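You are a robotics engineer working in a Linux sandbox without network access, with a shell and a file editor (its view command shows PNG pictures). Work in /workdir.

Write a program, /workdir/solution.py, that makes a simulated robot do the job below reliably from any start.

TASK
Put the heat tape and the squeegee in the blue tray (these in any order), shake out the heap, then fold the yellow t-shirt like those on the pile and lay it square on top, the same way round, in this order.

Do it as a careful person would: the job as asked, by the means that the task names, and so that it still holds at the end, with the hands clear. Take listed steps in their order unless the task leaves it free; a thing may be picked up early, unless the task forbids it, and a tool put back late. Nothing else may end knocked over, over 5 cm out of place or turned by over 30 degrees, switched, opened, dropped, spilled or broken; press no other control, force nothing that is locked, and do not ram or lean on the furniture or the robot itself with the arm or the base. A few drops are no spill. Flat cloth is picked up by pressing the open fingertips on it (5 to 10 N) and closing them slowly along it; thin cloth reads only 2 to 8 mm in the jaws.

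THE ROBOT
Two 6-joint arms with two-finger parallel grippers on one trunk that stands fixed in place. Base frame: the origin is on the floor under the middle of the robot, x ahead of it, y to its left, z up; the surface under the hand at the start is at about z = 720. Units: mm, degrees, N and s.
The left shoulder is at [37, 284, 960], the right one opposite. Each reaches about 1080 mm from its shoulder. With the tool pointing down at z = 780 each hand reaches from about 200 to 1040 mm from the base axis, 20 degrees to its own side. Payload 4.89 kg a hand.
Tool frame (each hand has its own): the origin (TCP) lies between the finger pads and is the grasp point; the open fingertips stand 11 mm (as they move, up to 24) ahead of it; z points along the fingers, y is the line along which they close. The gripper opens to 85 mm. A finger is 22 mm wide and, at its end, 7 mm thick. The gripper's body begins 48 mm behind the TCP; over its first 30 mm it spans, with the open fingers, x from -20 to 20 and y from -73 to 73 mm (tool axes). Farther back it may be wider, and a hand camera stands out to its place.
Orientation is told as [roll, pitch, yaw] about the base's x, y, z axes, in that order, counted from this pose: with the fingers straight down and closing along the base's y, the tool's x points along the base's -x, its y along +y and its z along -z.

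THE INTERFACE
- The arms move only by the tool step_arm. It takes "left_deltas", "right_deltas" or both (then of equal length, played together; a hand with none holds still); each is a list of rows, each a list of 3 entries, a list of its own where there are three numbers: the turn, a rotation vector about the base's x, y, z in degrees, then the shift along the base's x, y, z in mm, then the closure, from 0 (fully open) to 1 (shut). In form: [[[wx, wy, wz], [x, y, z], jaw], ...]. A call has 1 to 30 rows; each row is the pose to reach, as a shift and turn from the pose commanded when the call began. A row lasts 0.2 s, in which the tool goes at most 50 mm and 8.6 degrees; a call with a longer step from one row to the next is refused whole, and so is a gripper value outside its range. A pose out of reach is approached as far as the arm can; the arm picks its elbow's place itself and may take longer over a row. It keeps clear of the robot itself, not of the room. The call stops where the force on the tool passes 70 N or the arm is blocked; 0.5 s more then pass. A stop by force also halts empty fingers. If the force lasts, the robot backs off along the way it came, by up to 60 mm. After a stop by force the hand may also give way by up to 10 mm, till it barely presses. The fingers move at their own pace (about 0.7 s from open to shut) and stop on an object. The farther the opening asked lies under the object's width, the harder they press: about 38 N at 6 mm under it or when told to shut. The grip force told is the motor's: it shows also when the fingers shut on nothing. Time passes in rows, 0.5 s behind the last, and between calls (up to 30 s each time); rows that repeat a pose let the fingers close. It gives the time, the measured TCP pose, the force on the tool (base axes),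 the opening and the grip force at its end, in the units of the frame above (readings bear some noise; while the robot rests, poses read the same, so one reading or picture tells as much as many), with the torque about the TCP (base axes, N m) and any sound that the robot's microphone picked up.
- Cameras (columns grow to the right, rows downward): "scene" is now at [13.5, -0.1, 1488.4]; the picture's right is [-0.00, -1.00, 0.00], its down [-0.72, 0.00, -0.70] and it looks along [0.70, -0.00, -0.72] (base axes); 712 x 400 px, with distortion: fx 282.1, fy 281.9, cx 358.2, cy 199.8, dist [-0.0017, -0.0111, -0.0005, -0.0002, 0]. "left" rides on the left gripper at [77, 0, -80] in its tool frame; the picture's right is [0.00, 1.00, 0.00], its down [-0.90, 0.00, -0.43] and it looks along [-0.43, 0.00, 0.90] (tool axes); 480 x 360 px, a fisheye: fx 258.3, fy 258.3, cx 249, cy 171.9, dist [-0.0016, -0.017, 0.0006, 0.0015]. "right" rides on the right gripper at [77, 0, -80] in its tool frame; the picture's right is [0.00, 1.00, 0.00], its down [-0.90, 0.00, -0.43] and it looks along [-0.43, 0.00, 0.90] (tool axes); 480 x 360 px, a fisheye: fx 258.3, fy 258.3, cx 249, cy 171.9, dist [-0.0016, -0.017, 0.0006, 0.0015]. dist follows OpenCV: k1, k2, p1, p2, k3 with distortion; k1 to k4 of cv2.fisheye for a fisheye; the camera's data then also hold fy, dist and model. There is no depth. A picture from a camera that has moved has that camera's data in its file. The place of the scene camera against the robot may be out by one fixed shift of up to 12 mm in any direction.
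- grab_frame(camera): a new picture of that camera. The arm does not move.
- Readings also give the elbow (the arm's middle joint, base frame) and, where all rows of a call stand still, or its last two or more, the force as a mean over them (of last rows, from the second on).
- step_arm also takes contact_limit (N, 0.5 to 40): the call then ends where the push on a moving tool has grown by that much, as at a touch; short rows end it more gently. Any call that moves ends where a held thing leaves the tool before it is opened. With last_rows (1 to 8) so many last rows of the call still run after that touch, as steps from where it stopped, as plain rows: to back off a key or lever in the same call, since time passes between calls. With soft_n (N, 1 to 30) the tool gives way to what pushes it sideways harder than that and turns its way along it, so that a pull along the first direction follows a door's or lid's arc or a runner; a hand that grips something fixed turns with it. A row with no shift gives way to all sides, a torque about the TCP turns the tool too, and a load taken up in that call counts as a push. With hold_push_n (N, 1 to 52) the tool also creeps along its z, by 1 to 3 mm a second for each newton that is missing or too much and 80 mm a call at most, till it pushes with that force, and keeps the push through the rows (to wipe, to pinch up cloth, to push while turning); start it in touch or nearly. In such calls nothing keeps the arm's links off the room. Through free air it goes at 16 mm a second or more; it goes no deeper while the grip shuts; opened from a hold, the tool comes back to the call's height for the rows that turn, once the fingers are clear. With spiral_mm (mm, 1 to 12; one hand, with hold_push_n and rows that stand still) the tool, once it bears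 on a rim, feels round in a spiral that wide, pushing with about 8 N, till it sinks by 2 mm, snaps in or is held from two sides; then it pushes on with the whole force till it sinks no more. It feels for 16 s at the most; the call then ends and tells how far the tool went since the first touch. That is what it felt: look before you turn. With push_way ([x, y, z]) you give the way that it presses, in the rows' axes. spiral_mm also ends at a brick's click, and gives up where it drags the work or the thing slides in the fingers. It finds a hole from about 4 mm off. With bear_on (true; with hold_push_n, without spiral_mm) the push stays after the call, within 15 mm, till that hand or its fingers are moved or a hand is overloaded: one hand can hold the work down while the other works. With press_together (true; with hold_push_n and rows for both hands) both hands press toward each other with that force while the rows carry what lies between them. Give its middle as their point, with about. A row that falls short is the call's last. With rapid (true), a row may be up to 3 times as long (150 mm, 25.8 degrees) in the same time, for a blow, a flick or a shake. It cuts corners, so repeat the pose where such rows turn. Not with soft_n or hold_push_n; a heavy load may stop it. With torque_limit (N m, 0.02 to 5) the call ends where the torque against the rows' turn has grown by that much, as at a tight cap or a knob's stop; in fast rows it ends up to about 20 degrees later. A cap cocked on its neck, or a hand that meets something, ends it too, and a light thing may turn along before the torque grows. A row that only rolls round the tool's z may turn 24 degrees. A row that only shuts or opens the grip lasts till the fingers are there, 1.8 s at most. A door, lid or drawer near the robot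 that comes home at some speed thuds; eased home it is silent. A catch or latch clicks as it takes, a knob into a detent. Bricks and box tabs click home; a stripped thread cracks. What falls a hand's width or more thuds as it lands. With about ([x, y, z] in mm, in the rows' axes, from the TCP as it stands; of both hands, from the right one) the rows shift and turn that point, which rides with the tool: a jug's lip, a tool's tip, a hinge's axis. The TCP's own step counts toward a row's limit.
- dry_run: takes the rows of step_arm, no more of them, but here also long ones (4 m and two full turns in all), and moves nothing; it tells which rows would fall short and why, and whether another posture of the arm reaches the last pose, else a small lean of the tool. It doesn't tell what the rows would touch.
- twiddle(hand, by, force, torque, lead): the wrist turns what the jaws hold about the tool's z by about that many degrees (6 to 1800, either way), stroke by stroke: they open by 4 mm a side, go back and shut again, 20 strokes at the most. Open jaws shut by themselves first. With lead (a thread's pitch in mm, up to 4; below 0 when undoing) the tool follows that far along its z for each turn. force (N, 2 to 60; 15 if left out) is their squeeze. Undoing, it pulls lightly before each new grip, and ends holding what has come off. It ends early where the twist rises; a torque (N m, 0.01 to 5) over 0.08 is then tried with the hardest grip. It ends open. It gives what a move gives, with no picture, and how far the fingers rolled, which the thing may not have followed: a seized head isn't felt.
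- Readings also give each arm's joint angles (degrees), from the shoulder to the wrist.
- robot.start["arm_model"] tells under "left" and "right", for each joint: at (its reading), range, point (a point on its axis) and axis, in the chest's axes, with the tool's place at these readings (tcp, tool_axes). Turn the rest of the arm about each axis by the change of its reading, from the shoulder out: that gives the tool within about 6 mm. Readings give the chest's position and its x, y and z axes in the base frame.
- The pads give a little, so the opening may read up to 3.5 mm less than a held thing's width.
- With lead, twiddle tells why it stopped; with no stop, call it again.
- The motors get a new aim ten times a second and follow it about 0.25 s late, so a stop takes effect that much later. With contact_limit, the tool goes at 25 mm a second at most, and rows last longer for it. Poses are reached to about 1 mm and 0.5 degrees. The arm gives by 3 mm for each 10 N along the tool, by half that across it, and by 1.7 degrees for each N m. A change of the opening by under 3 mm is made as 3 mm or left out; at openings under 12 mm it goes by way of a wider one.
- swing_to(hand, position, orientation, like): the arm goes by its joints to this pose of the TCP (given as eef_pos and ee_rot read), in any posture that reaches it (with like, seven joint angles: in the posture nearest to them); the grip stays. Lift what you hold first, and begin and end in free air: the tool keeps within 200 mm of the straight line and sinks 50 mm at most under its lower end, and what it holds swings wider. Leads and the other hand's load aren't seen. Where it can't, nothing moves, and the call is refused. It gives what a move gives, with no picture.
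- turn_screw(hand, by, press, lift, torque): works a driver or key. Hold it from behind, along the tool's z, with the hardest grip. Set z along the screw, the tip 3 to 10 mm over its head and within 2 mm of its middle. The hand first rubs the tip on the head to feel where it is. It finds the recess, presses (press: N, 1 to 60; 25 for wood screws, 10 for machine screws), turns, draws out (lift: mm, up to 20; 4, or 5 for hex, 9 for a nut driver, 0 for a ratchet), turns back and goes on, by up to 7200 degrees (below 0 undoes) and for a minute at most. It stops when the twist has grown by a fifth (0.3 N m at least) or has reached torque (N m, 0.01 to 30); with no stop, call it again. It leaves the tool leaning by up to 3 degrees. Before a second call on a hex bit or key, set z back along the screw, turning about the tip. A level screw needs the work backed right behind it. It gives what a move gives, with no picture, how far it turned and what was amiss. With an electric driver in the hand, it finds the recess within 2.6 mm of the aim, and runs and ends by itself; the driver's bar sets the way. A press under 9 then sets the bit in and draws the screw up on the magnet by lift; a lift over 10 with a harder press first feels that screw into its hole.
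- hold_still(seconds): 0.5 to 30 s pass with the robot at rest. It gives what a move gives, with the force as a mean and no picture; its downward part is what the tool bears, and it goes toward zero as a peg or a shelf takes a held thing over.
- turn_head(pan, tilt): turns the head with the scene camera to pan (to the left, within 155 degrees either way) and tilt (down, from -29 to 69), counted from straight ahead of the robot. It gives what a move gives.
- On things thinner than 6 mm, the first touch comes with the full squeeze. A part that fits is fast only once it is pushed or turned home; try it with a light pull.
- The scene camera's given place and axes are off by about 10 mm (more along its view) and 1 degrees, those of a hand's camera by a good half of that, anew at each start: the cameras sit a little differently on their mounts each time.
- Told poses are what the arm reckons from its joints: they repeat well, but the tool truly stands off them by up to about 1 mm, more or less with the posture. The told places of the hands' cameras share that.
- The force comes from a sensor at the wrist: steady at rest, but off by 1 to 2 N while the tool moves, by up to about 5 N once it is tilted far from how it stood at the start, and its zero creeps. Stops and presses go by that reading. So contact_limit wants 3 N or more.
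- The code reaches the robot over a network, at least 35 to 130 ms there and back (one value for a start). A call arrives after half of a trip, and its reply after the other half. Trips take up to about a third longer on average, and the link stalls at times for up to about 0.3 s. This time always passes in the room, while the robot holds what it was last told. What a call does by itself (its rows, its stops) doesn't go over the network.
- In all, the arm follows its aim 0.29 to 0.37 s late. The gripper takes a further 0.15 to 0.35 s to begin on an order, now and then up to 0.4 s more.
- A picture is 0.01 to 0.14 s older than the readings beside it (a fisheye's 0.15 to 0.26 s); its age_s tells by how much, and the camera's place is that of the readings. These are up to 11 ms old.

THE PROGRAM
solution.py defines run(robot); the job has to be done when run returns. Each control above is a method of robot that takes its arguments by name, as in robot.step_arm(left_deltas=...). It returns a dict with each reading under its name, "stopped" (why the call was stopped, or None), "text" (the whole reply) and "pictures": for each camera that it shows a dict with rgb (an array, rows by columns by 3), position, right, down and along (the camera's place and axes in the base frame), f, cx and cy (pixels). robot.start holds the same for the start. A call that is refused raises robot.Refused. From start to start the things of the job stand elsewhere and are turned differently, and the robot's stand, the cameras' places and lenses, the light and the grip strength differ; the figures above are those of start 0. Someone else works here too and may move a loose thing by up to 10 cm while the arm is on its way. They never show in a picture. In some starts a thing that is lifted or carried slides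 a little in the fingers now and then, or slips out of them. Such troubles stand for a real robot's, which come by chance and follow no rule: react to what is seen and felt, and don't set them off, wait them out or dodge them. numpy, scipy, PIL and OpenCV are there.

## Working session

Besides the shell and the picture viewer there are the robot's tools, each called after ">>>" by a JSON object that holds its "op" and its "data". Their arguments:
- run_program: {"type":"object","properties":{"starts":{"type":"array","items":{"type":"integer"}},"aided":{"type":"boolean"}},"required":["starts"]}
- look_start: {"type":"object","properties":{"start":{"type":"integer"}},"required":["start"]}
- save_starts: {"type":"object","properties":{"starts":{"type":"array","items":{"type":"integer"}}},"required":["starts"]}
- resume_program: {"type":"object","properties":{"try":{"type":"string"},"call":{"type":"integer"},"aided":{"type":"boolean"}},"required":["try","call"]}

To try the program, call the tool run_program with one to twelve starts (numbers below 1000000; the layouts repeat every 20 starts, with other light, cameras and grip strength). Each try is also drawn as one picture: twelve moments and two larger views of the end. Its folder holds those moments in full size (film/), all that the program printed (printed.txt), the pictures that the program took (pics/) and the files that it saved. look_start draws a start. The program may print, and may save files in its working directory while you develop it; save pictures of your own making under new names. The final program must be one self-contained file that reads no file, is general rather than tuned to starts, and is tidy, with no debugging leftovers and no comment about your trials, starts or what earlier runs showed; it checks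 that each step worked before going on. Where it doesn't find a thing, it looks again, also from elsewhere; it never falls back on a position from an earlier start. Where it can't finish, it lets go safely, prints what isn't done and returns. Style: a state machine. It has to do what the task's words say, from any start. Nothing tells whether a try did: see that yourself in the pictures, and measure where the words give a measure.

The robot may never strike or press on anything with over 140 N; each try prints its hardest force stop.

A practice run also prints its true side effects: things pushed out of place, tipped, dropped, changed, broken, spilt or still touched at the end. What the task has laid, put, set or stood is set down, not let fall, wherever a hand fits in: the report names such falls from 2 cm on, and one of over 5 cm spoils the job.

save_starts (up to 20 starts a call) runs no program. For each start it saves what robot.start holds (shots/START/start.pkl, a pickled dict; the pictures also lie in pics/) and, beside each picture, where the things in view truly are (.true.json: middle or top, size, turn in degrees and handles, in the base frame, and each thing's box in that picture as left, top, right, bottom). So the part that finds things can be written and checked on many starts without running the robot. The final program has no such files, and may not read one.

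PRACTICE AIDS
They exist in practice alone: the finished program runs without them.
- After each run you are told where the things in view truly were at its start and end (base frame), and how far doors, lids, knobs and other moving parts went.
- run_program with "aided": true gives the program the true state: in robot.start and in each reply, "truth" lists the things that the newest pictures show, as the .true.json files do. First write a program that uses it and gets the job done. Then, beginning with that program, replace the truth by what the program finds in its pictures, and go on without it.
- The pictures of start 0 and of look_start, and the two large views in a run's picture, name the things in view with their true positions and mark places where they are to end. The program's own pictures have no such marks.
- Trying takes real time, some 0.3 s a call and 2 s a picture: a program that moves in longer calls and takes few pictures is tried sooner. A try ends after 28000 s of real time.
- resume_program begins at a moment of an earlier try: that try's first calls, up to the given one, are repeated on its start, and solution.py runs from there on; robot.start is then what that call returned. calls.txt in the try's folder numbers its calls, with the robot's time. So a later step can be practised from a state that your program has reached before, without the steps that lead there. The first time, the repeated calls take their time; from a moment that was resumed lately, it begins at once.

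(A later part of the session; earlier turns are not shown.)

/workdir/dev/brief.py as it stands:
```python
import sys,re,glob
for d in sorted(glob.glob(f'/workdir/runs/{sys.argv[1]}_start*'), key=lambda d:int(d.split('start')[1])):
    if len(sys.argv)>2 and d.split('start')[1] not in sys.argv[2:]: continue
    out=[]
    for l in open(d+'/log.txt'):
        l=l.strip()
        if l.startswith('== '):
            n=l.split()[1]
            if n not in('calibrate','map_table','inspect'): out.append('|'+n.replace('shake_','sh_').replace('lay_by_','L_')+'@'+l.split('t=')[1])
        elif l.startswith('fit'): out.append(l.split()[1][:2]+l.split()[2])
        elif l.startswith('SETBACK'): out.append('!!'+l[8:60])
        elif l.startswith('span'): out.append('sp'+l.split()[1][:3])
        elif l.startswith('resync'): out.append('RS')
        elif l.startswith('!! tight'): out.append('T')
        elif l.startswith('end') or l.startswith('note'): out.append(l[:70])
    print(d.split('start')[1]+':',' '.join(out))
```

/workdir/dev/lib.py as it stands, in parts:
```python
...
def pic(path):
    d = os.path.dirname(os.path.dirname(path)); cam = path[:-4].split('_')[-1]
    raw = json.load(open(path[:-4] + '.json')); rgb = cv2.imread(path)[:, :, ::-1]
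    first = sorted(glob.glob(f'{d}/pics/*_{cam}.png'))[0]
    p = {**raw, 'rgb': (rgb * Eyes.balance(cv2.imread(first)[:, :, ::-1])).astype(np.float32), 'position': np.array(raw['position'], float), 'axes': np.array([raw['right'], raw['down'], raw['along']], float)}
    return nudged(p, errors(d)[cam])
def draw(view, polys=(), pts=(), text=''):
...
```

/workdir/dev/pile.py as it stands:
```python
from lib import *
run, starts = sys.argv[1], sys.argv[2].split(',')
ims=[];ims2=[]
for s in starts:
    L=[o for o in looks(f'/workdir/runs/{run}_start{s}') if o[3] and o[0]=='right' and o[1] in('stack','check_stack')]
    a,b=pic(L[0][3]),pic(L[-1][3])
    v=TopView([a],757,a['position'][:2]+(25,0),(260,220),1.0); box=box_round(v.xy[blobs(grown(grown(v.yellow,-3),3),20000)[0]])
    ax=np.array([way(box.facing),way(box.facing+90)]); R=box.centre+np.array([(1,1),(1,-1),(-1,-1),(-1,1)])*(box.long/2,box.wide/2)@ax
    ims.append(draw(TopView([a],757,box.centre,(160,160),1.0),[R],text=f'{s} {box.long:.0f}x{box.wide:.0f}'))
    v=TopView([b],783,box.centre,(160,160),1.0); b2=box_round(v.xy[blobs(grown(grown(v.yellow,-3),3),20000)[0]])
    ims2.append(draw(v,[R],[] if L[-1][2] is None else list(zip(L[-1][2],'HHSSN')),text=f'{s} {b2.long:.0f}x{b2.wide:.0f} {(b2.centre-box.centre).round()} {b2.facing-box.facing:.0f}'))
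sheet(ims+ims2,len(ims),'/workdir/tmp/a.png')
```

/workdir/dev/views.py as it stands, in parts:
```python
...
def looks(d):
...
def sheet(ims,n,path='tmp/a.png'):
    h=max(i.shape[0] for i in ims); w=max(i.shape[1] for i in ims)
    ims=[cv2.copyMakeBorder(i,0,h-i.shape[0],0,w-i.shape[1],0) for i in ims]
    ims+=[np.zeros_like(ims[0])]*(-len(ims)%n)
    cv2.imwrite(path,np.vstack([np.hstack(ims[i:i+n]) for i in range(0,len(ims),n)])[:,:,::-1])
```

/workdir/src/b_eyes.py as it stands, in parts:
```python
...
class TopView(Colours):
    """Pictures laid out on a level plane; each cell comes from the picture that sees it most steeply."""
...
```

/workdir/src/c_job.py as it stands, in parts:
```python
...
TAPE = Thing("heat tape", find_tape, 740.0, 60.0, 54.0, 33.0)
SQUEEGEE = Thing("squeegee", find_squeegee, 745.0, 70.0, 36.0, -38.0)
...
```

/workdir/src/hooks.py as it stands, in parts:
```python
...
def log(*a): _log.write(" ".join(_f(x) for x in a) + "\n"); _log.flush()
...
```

View /workdir/tmp/a.png

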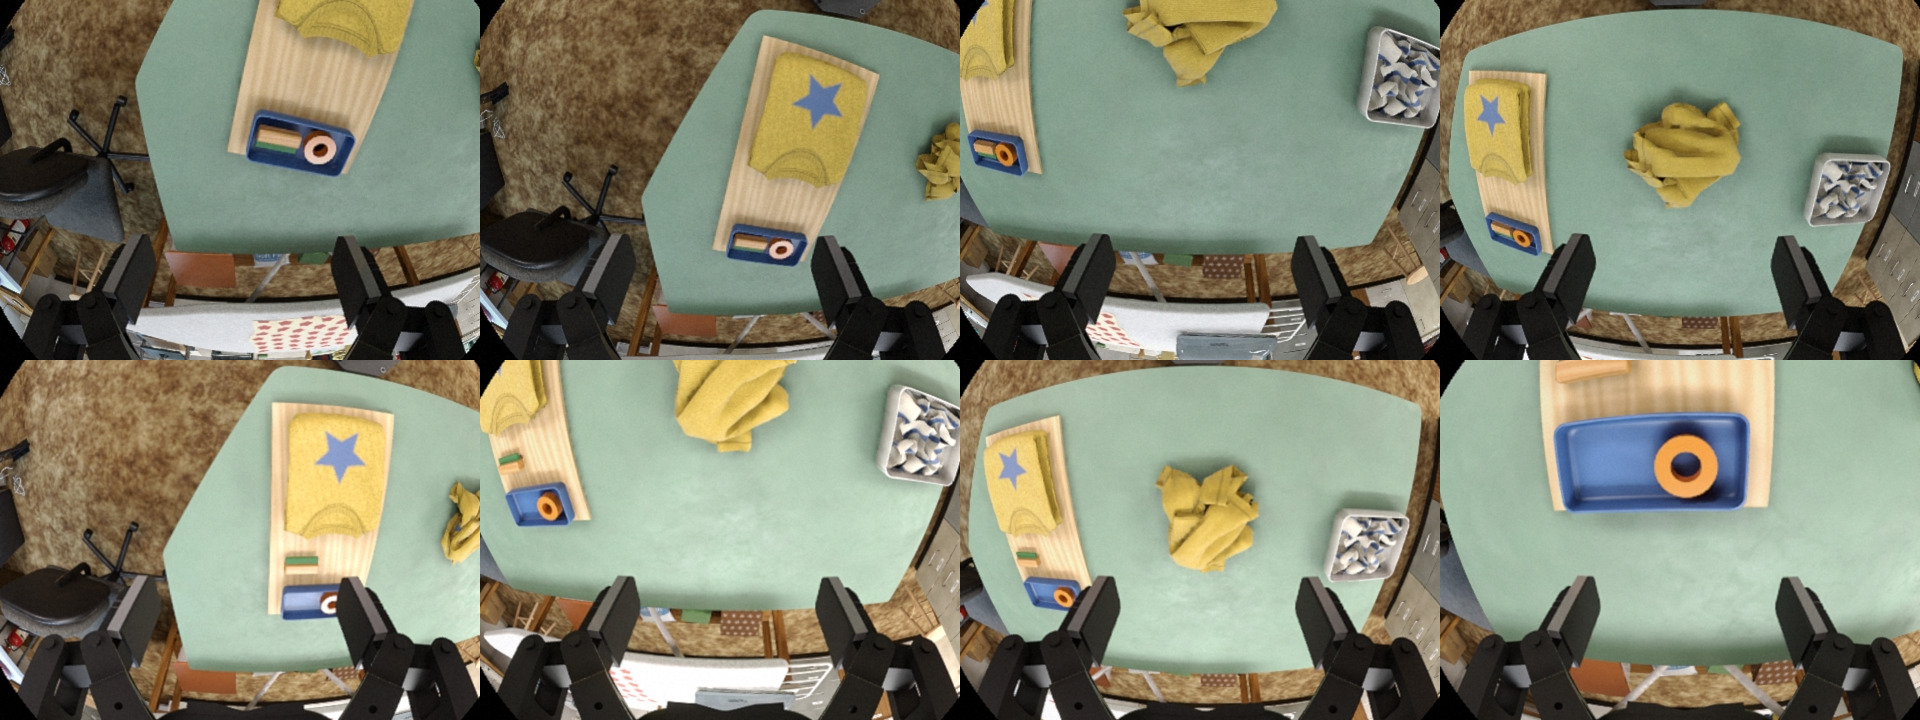

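```bash
cd /workdir/dev && cat > t.py <<'EOF'
from lib import *
ims=[]
for s,T in ((0,SQUEEGEE),(4,TAPE)):
    d=f'/workdir/runs/015_start{s}'; L=[o for o in looks(d) if o[3]]
    P=[pic(o[3]) for o in L[-14:]]
    for p in P:
        v=TopView([p],T.z,(840,-380 if s==0 else -320),(100,130),1.0)
        if v.seen.mean()<0.5: continue
        im=draw(v,text=f'{s} {p["position"].round()} {T.find(v) is not None}')
        m=(v.green if s==0 else v.orange)[::-1,::-1]; im2=im.copy(); im2[m]=(255,0,255)
        ims+= [np.vstack([im,im2])]
sheet(ims,7,'/workdir/tmp/a.png')
EOF
python3 t.py; grep -n -B8 -m1 SETBACK ../runs/015_start0/log.txt | cut -c1-260; grep -n -B12 -m1 SETBACK ../runs/015_start4/log.txt | cut -c1-200;  grep -n -B3 SETBACK ../runs/015_start12/log.txt | cut -c1-200
```

```text
95-#61 look right stow
96-   truth [[565, 59, 722], [601, -25, 722], [634, -50, 721], [579, 125, 721]] [731, 33, 722] open 0.20 top 793.0
97-   found squeegee ([734.0, -438.2] 77.8 65.2 12.8) (((734.0 -438.0 740.0) -102.0))
98-   room 6.4 False
99-#62 t=79.3 dt=3.2 rows=12 real=4 r[734, -438, 791] F[0.0, 0.5, 0.0] w56.4 
100-#63 t=82.1 dt=2.8 rows=11 real=5 r[734, -438, 749] F[-0.5, 0.5, 0.7] w56.4 stopped in row 11 (right hand): the force on the tool changed by as much as was asked; the commanded pose now lies on the row's line, as far along as the tool got
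101-#64 t=84.6 dt=2.5 rows=6 real=4 r[734, -438, 757] F[0.1, 0.4, -0.8] w36.0 
102-#65 t=87.0 dt=2.4 rows=11 real=5 r[819, -446, 798] F[-0.1, 0.4, -0.7] w24.8 stopped in row 9 (right hand): the held thing left the tool; the commanded pose is now the measured one
103:   SETBACK the arms were stopped: stopped in row 9 (right hand): the held thing left the tool; the commanded pose is now the measured one
69-#44 t=51.8 dt=2.4 rows=7 real=3 r[774, -280, 890] F[0.3, -0.5, -0.4] w85.3 
70-#45 look right stow
71-   truth [[698, 92, 722], [609, 115, 722], [570, 104, 721], [742, 41, 721]] [577, -23, 722] open 0.21 top 793.0
72-#46 t=54.1 dt=2.3 rows=7 real=3 l[449, 451, 1050] F[-0.3, -0.5, 0.1] w85.3 r[730, 54, 1050] F[0.6, 0.5, -0.3] w85.3 
73-#47 look right stow
74-   truth [[698, 92, 722], [609, 115, 722], [570, 104, 721], [742, 41, 721]] [577, -23, 722] open 0.21 top 793.0
75-#48 t=55.9 dt=1.8 rows=5 real=2 r[535, 54, 1095] F[1.1, 0.0, 0.0] w85.3 
76-#49 look right stow
77-   truth [[698, 92, 722], [609, 115, 722], [570, 104, 721], [742, 41, 721]] [577, -23, 722] open 0.21 top 793.0
78-#50 t=58.6 dt=2.7 rows=8 real=3 r[774, -278, 889] F[0.3, -0.3, -0.4] w85.3 
79-#51 look right stow
80-   truth [[698, 92, 722], [609, 115, 722], [570, 104, 721], [742, 41, 721]] [577, -23, 722] open 0.21 top 793.0
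81:   SETBACK the heat tape is not in view
60-   found heat tape ([768.4, -350.4] 45.0 58.0 56.9) (((767.0 -351.0 739.0) -105.0))
61-#38 t=43.9 dt=1.8 rows=5 real=3 r[768, -350, 786] F[0.1, -0.2, 0.0] w74.3 
62-#39 t=45.8 dt=1.9 rows=11 real=3 r[768, -350, 764] F[-0.4, 0.7, 1.7] w74.3 stopped in row 7 (right hand): the force on the tool changed by as much as was asked; the commanded pose now lies on the r
63:   SETBACK something is in the way of the fingers at the heat tape
--
95-   found heat tape ([746.8, -384.8] 45.0 58.7 57.3) (((745.0 -385.0 739.0) -105.0))
96-#62 t=72.8 dt=2.0 rows=6 real=3 r[747, -385, 786] F[0.2, 0.0, 0.3] w74.3 
97-#63 t=74.6 dt=1.8 rows=11 real=3 r[747, -385, 766] F[-0.1, 0.3, 0.4] w74.3 stopped in row 6 (right hand): the force on the tool changed by as much as was asked; the commanded pose now lies on the r
98:   SETBACK something is in the way of the fingers at the heat tape
```

View /workdir/tmp/a.png

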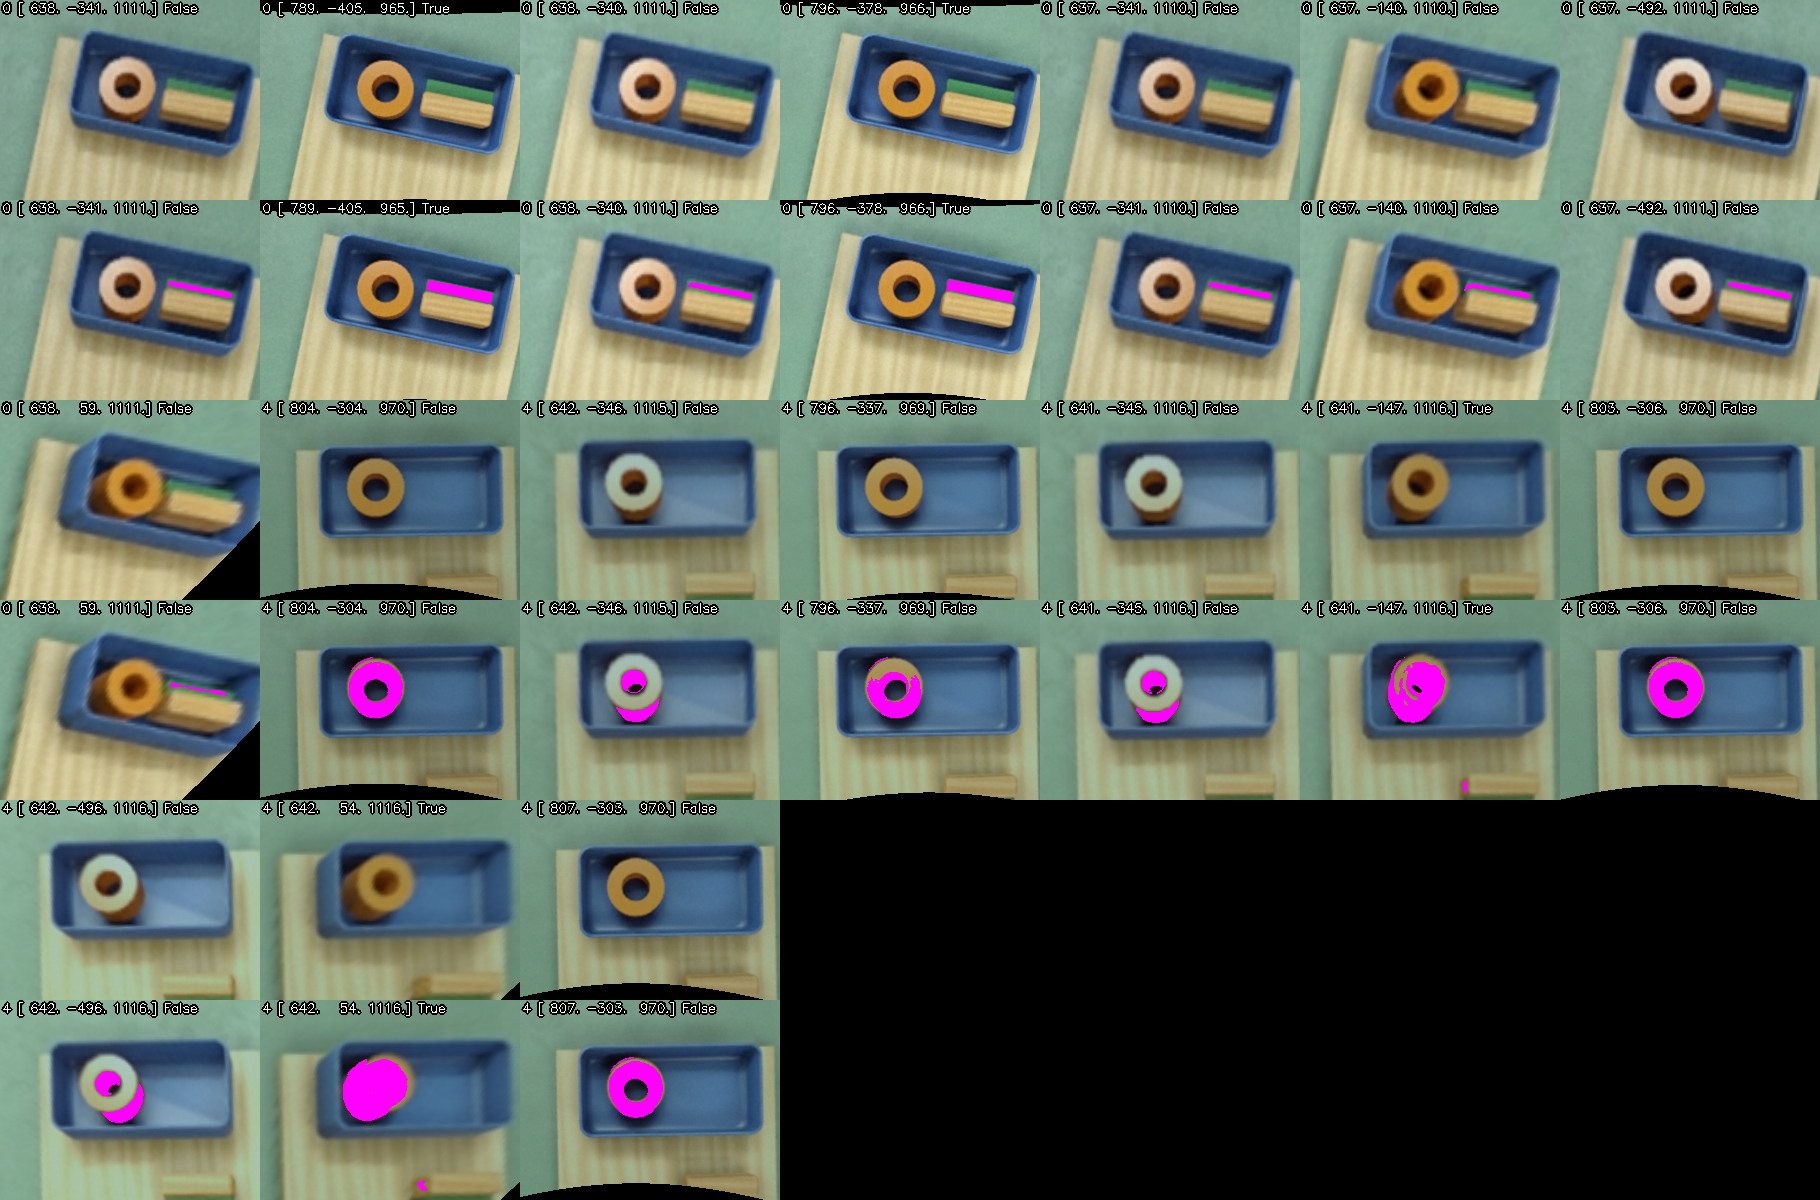

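```bash
cd /workdir/dev && cat > sleeves.py <<'EOF'
from lib import *
run, starts = sys.argv[1], sys.argv[2].split(',')
ims=[]
for s in starts:
    d=f'/workdir/runs/{run}_start{s}'; L=[o for o in looks(d) if o[3]]; notes=re.findall(r'^note ([A-Za-z]\w*)$',open(d+'/log.txt').read(),re.M); n=0
    for i in range(1,len(L)-3):
        if L[i][1]=='spread_sleeves' and L[i-1][1]!='spread_sleeves':
            for j in (i,i+2):
                y=pic(L[j][3])['position'][1]+30
                ims.append(draw(TopView([pic(L[j][3]),pic(L[j+1][3])],724,(630,y),(250,270),1.7),text=f'{s} {notes[n] if n<len(notes) else ""} {"before" if j==i else "after"}'))
            n+=1
sheet(ims,6,'/workdir/tmp/a.png'); print(len(ims))
EOF
python3 sleeves.py 015 1,3,12,11,8 
```

```text
26
```

View /workdir/tmp/a.png

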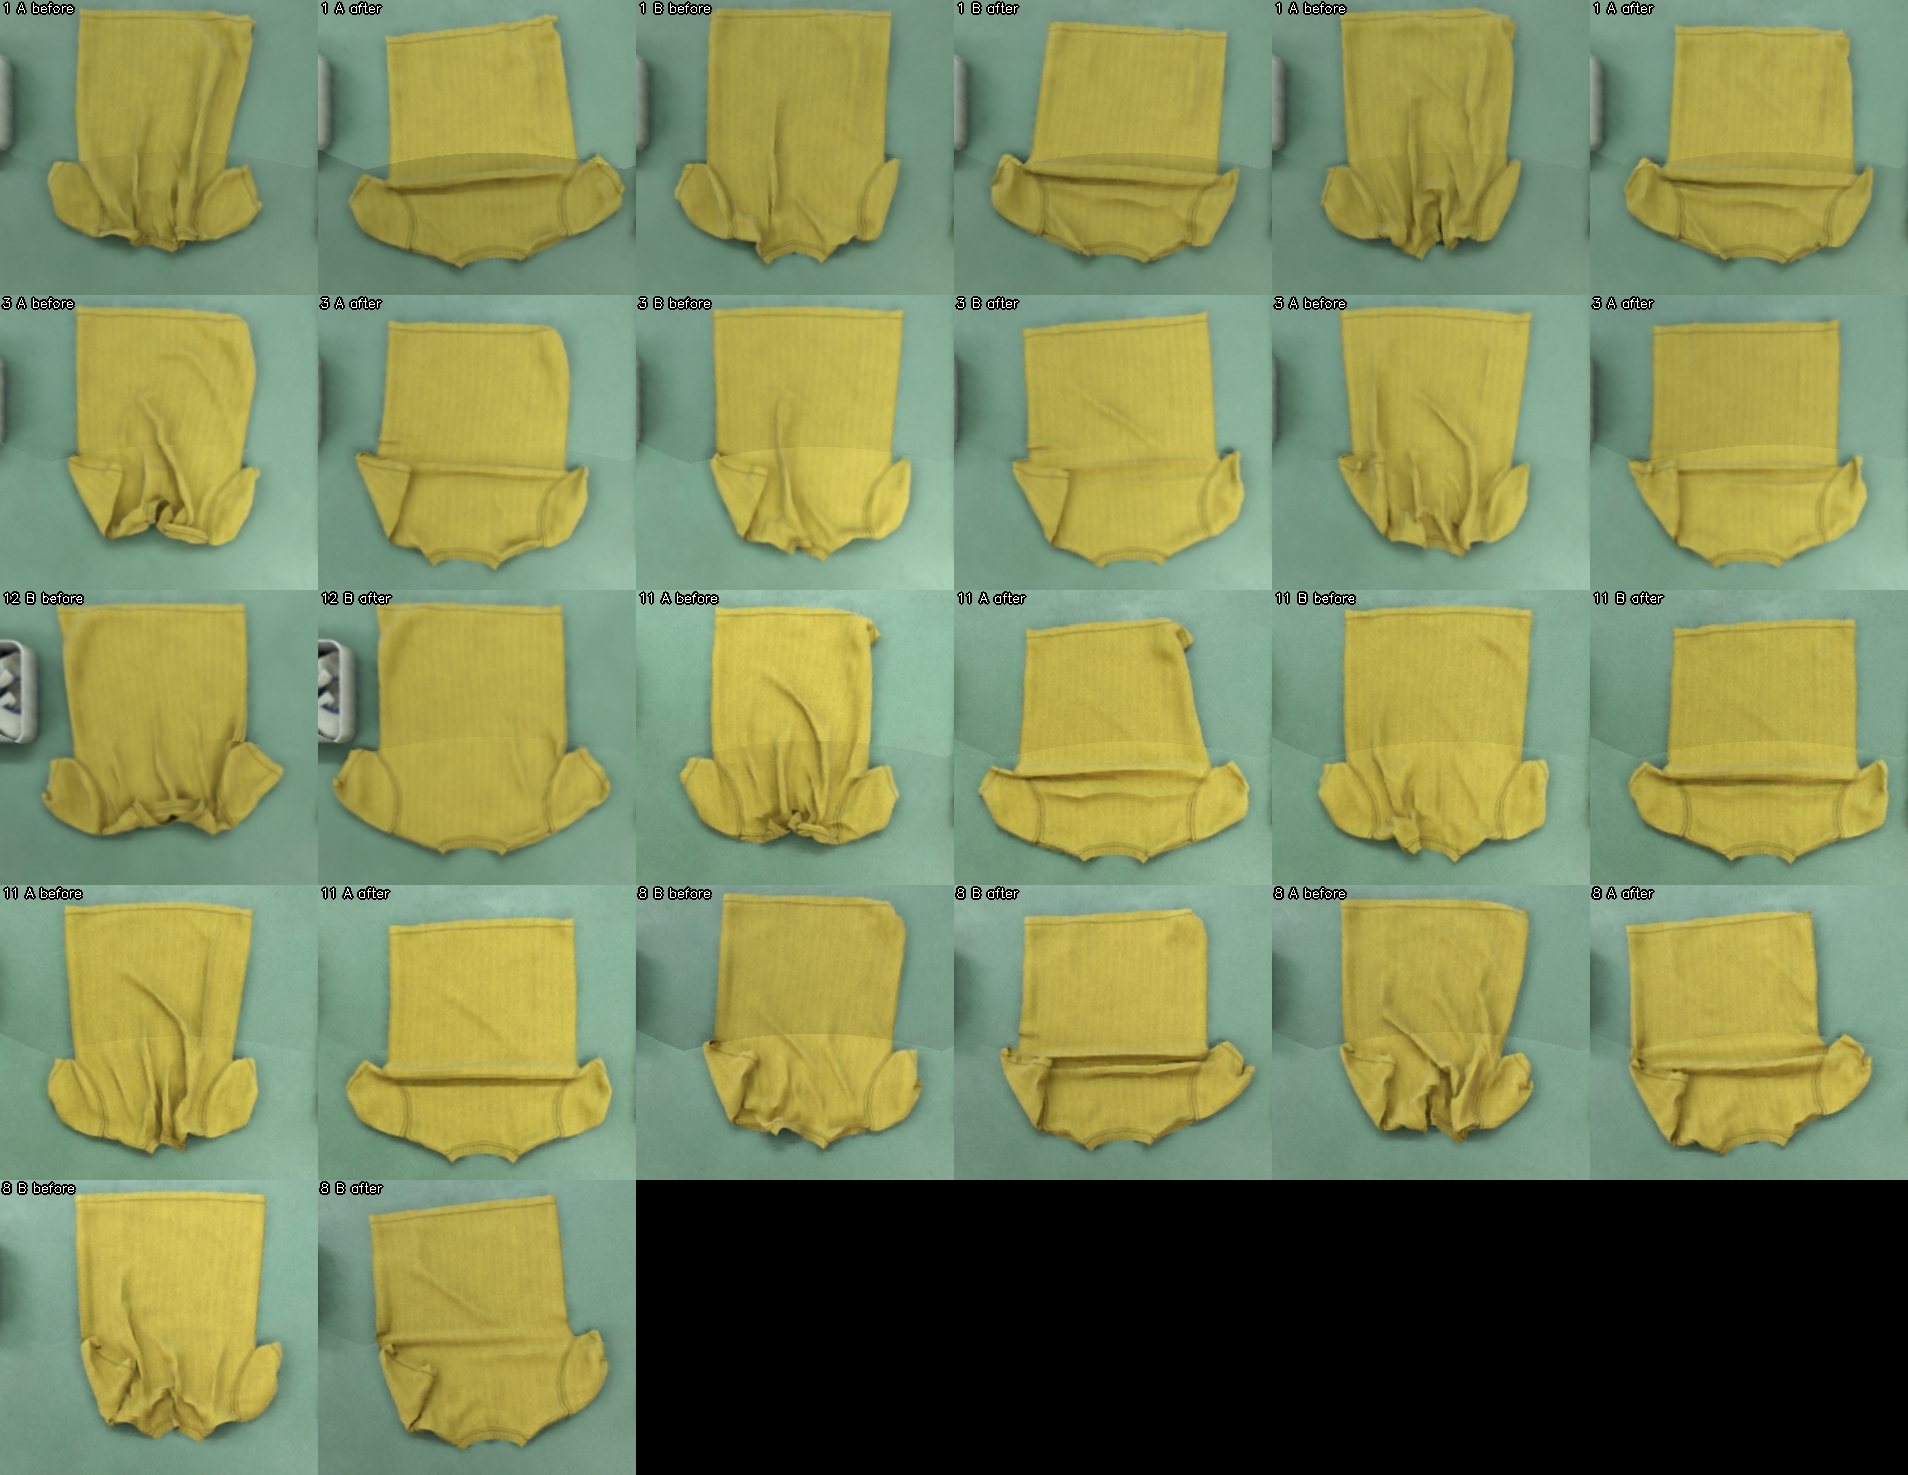

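```bash
cd /workdir
for s in 1 3 7 8 12 15; do echo "s$s $(grep -E '   print|   pile' runs/015_start$s/log.txt | tail -2 | cut -c1-90 | tr '\n' ' ') $(grep -A14 '== check_stack' runs/015_start$s/log.txt | grep truth | tail -1 | sed 's/.*open/open/')"; done; python3 dev/brief.py 012 | grep -i -E "side_lay|L_side|Y" | cut -c1-300; grep -n "def " old/src_012/c_job.py | tr -s ' ' | cut -c1-50 | tr '\n' ';'; cd dev; python3 pile.py 015 1,3,7,8,12,15
```

```text
s1    print [587.1, -334.5, 806.6] was [548.9, -334.0, 762.2] off [38.2, 1.0]    pile ([598.8, -337.1] 2.5 237.8 196.3) out 12.1 (((596.0 -337.0 760.0) -92.0) ((595.0 -  open 0.28 top 814.0
s3    print [526.5, -349.9, 802.1] was [519.8, -354.0, 764.1] off [6.8, 3.8]    pile ([562.4, -352.8] 4.4 218.7 177.2) out -0.2 (((568.0 -353.0 760.0) -89.0) ((566.0 -  open 0.25 top 809.0
s7    print [587.5, -360.3, 796.0] was [561.2, -351.8, 764.4] off [26.0, -9.1]    pile ([611.8, -351.9] 5.1 233.7 185.7) out 12.3 (((609.0 -351.0 760.0) -89.0) ((608.0 -  open 0.27 top 804.0
s8    print [560.6, -373.5, 798.7] was [542.9, -374.6, 765.1] off [17.5, 2.4]    pile ([591.1, -376.8] -3.4 228.6 179.6) out 5.0 (((591.0 -379.0 760.0) -95.0) ((589.0 -  open 0.26 top 805.0
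s12    print [552.8, -364.4, 798.1] was [532.4, -354.0, 764.1] off [22.2, -5.4]    pile ([578.6, -370.6] -11.5 228.4 191.0) out 6.8 (((579.0 -366.0 760.0) -104.0) ((577.0  open 0.27 top 805.0
s15    print [534.1, -341.1, 806.0] was [512.6, -342.7, 764.8] off [21.4, 1.6]    pile ([559.1, -350.2] 0.0 225.0 201.0) out 16.5 (((562.0 -345.0 760.0) -91.0) ((560.0 -  open 0.28 top 810.0
0: |sh_heap@37 RS RS sp475 RS RS RS RS RS fl2.67 fo0.06 |sh_by_corner@106 RS RS sp494 RS RS RS RS RS fl0.76 fo0.10 |sh_by_corner@163 RS RS sp526 RS RS RS fl1.96 fo0.10 |L_shoulders@220 fl0.41 |fold_side@251 fo0.20 |fold_side@271 |fold_half@291 |stack@312 T end 340.7
1: |sh_heap@36 RS RS sp499 RS RS RS fl2.78 fo0.15 |sh_by_corner@114 RS RS sp504 RS RS RS fl5.07 fo1.11 |sh_by_corner@168 RS RS sp500 RS RS RS fl2.25 fo0.12 |L_shoulders@226 RS RS end 246.9
2: |sh_heap@36 RS RS sp500 RS RS RS RS RS fl2.75 fo0.17 |sh_by_corner@113 RS RS sp510 RS RS RS fl2.08 fo0.12 |L_shoulders@168 fl0.20 |fold_side@199 T fo0.11 |fold_side@228 T RS RS T RS RS T |fold_half@255 |stack@277 T end 322.2
5: |sh_heap@37 !!the shirt is not in view |recover@53 |sh_heap@59 RS RS sp431 fl3.52 fo0.29 |sh_by_corner@139 RS RS sp508 !!the right hand holds no cloth |recover@179 end 184.9
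6: |sh_heap@40 !!the shirt is not in view |recover@61 |sh_heap@67 RS RS sp516 RS RS RS RS RS fl1.24 fo0.13 |L_shoulders@144 RS RS !!the arms were stopped: stopped in row 4 (left hand): |recover@170 fl2.21 fo0.18 |sh_by_corner@177 RS RS sp515 RS RS RS RS RS fl2.63 fo0.19 end 232.7
8: |sh_heap@37 !!the shirt is not in view |recover@53 |sh_heap@59 RS RS sp398 fl11.37 fo3.19 |sh_by_corner@133 RS RS sp399 fl7.17 fo1.21 |sh_by_corner@190 RS RS sp498 RS RS RS RS fl2.88 fo0.21 end 246.9
9: |sh_heap@37 RS RS sp493 RS RS RS fl2.72 fo0.07 |sh_by_corner@116 RS RS sp375 fl0.99 fo0.15 |sh_by_corner@175 RS RS sp467 RS RS RS RS RS fl0.54 fo0.15 end 231.5
10: |sh_heap@38 RS RS sp416 fl3.62 fo0.37 |sh_by_corner@116 RS RS sp333 fl0.35 |L_shoulders@171 fl0.12 |fold_side@202 fo0.05 |fold_side@226 |fold_half@247 |stack@276 T end 311.3
12: |sh_heap@36 !!the shirt is not in view |recover@52 |sh_heap@58 RS RS sp506 RS RS RS RS RS fl4.30 fo0.80 |sh_by_corner@130 RS RS sp501 RS RS RS RS RS fl1.62 fo0.14 |L_shoulders@185 fl0.16 |L_shoulders@221 fl0.13 |fold_side@252 T fo0.09 |fold_side@277 |fold_half@304 |stack@332 end 359.4
13: |sh_heap@38 RS RS sp510 RS RS RS fl2.65 fo0.12 |sh_by_corner@118 RS RS sp494 RS RS RS RS RS fl5.58 fo1.26 |sh_by_corner@177 RS RS sp482 RS RS RS RS RS fl1.95 fo0.08 |L_shoulders@236 RS RS end 257.8
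14:def edge_grip(edge, inward, yaw, bite):;19:def corner_grip(hand, points, corner):;25:def grip_pose(grip):;30:def edge_near(points, spot, inward):;51: def __init__(self, robot):;57: def work(self):;70: def look_from(self, hand, pose):;74: def survey(self, y=0.0):;80: def middle(self):;83: def cloth_in(self, pictures):;91: def see_shirt(self):;95: def see_pile(self):;105: def check_hold(self, hands):;110: def pinch(self, grips, leans=None):;116: def raised(height):;133: def let_go(self, hands, opening=35.0):;139: def shake(self, hands):;144: def take_tail(self, holder, shake):;148: def both(holder_y, holder_z, free_y):;163: def hand_over(self, holder):;168: def stretch(self, centre, slack, taut):;177: def lay(self, end, span, drop, drag, facing=0;187: def turn_over(self, grips, targets, lean, hei;209: def calibrate(self):;230: def map_table(self):;245: def inspect(self):;263: def shake_heap(self):;279: def shake_by_corner(self):;296: def lay_by_ends(self, holder):;306: def lay_by_shoulders(self):;330: def print_faces_robot(self, hanging):;336: def fold_side(self):;361: def end_grips(self, box, end, bite, span):;369: def fold_half(self):;378: def stack(self):;393: def recover(self):;399:def run(robot):;
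```

View /workdir/tmp/a.png

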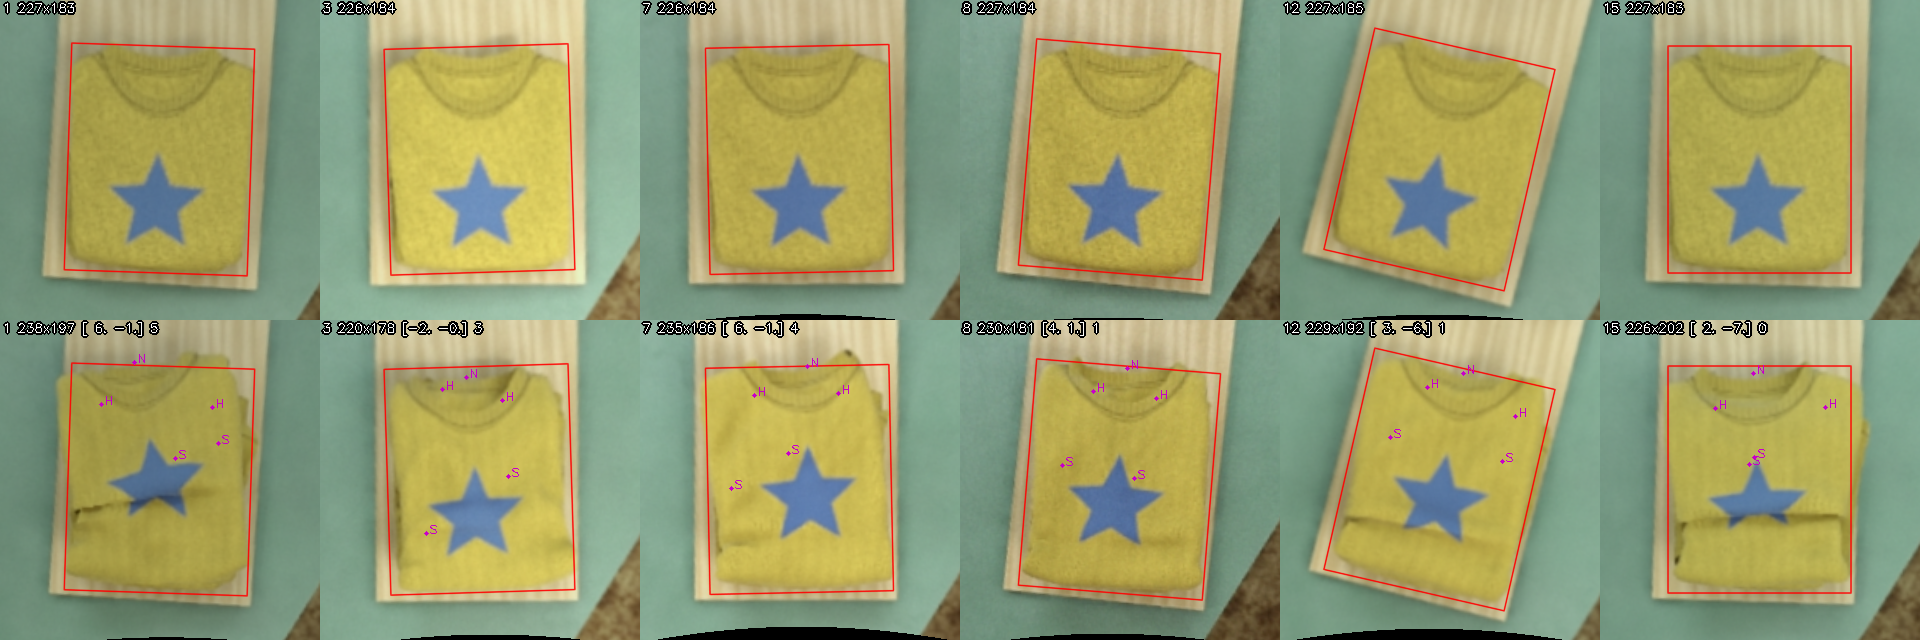

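```bash
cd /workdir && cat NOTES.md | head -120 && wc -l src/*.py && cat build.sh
```

```text
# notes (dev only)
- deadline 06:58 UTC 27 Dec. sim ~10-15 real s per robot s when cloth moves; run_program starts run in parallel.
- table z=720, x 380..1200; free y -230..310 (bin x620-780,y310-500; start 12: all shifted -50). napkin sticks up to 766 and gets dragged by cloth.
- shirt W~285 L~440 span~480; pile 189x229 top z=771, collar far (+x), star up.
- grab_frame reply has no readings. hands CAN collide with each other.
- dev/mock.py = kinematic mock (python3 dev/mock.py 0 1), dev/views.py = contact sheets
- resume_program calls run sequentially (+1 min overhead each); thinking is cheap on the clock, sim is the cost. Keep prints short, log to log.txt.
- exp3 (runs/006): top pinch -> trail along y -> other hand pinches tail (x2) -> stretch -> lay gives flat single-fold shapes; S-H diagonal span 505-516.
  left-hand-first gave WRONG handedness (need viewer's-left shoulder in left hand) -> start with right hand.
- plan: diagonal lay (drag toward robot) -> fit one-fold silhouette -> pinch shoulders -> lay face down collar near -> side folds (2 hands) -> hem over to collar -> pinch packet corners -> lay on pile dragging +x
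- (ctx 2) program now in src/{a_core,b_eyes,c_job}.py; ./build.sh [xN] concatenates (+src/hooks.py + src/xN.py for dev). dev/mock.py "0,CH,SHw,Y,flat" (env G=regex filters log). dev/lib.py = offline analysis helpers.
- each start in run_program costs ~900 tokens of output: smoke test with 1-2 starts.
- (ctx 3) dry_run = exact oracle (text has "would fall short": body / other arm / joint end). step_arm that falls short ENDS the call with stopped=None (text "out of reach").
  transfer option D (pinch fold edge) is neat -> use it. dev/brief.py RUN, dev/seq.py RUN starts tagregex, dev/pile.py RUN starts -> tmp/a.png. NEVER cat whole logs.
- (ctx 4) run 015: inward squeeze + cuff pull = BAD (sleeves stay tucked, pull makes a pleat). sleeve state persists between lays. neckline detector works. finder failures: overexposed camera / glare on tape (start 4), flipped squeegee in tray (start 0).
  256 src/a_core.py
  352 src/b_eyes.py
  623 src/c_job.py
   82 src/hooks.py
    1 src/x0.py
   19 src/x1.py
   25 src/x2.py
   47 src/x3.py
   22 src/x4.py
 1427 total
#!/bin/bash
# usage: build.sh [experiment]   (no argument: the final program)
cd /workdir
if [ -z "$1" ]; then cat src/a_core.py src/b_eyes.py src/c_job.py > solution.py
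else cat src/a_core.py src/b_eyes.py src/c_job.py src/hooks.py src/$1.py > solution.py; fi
```

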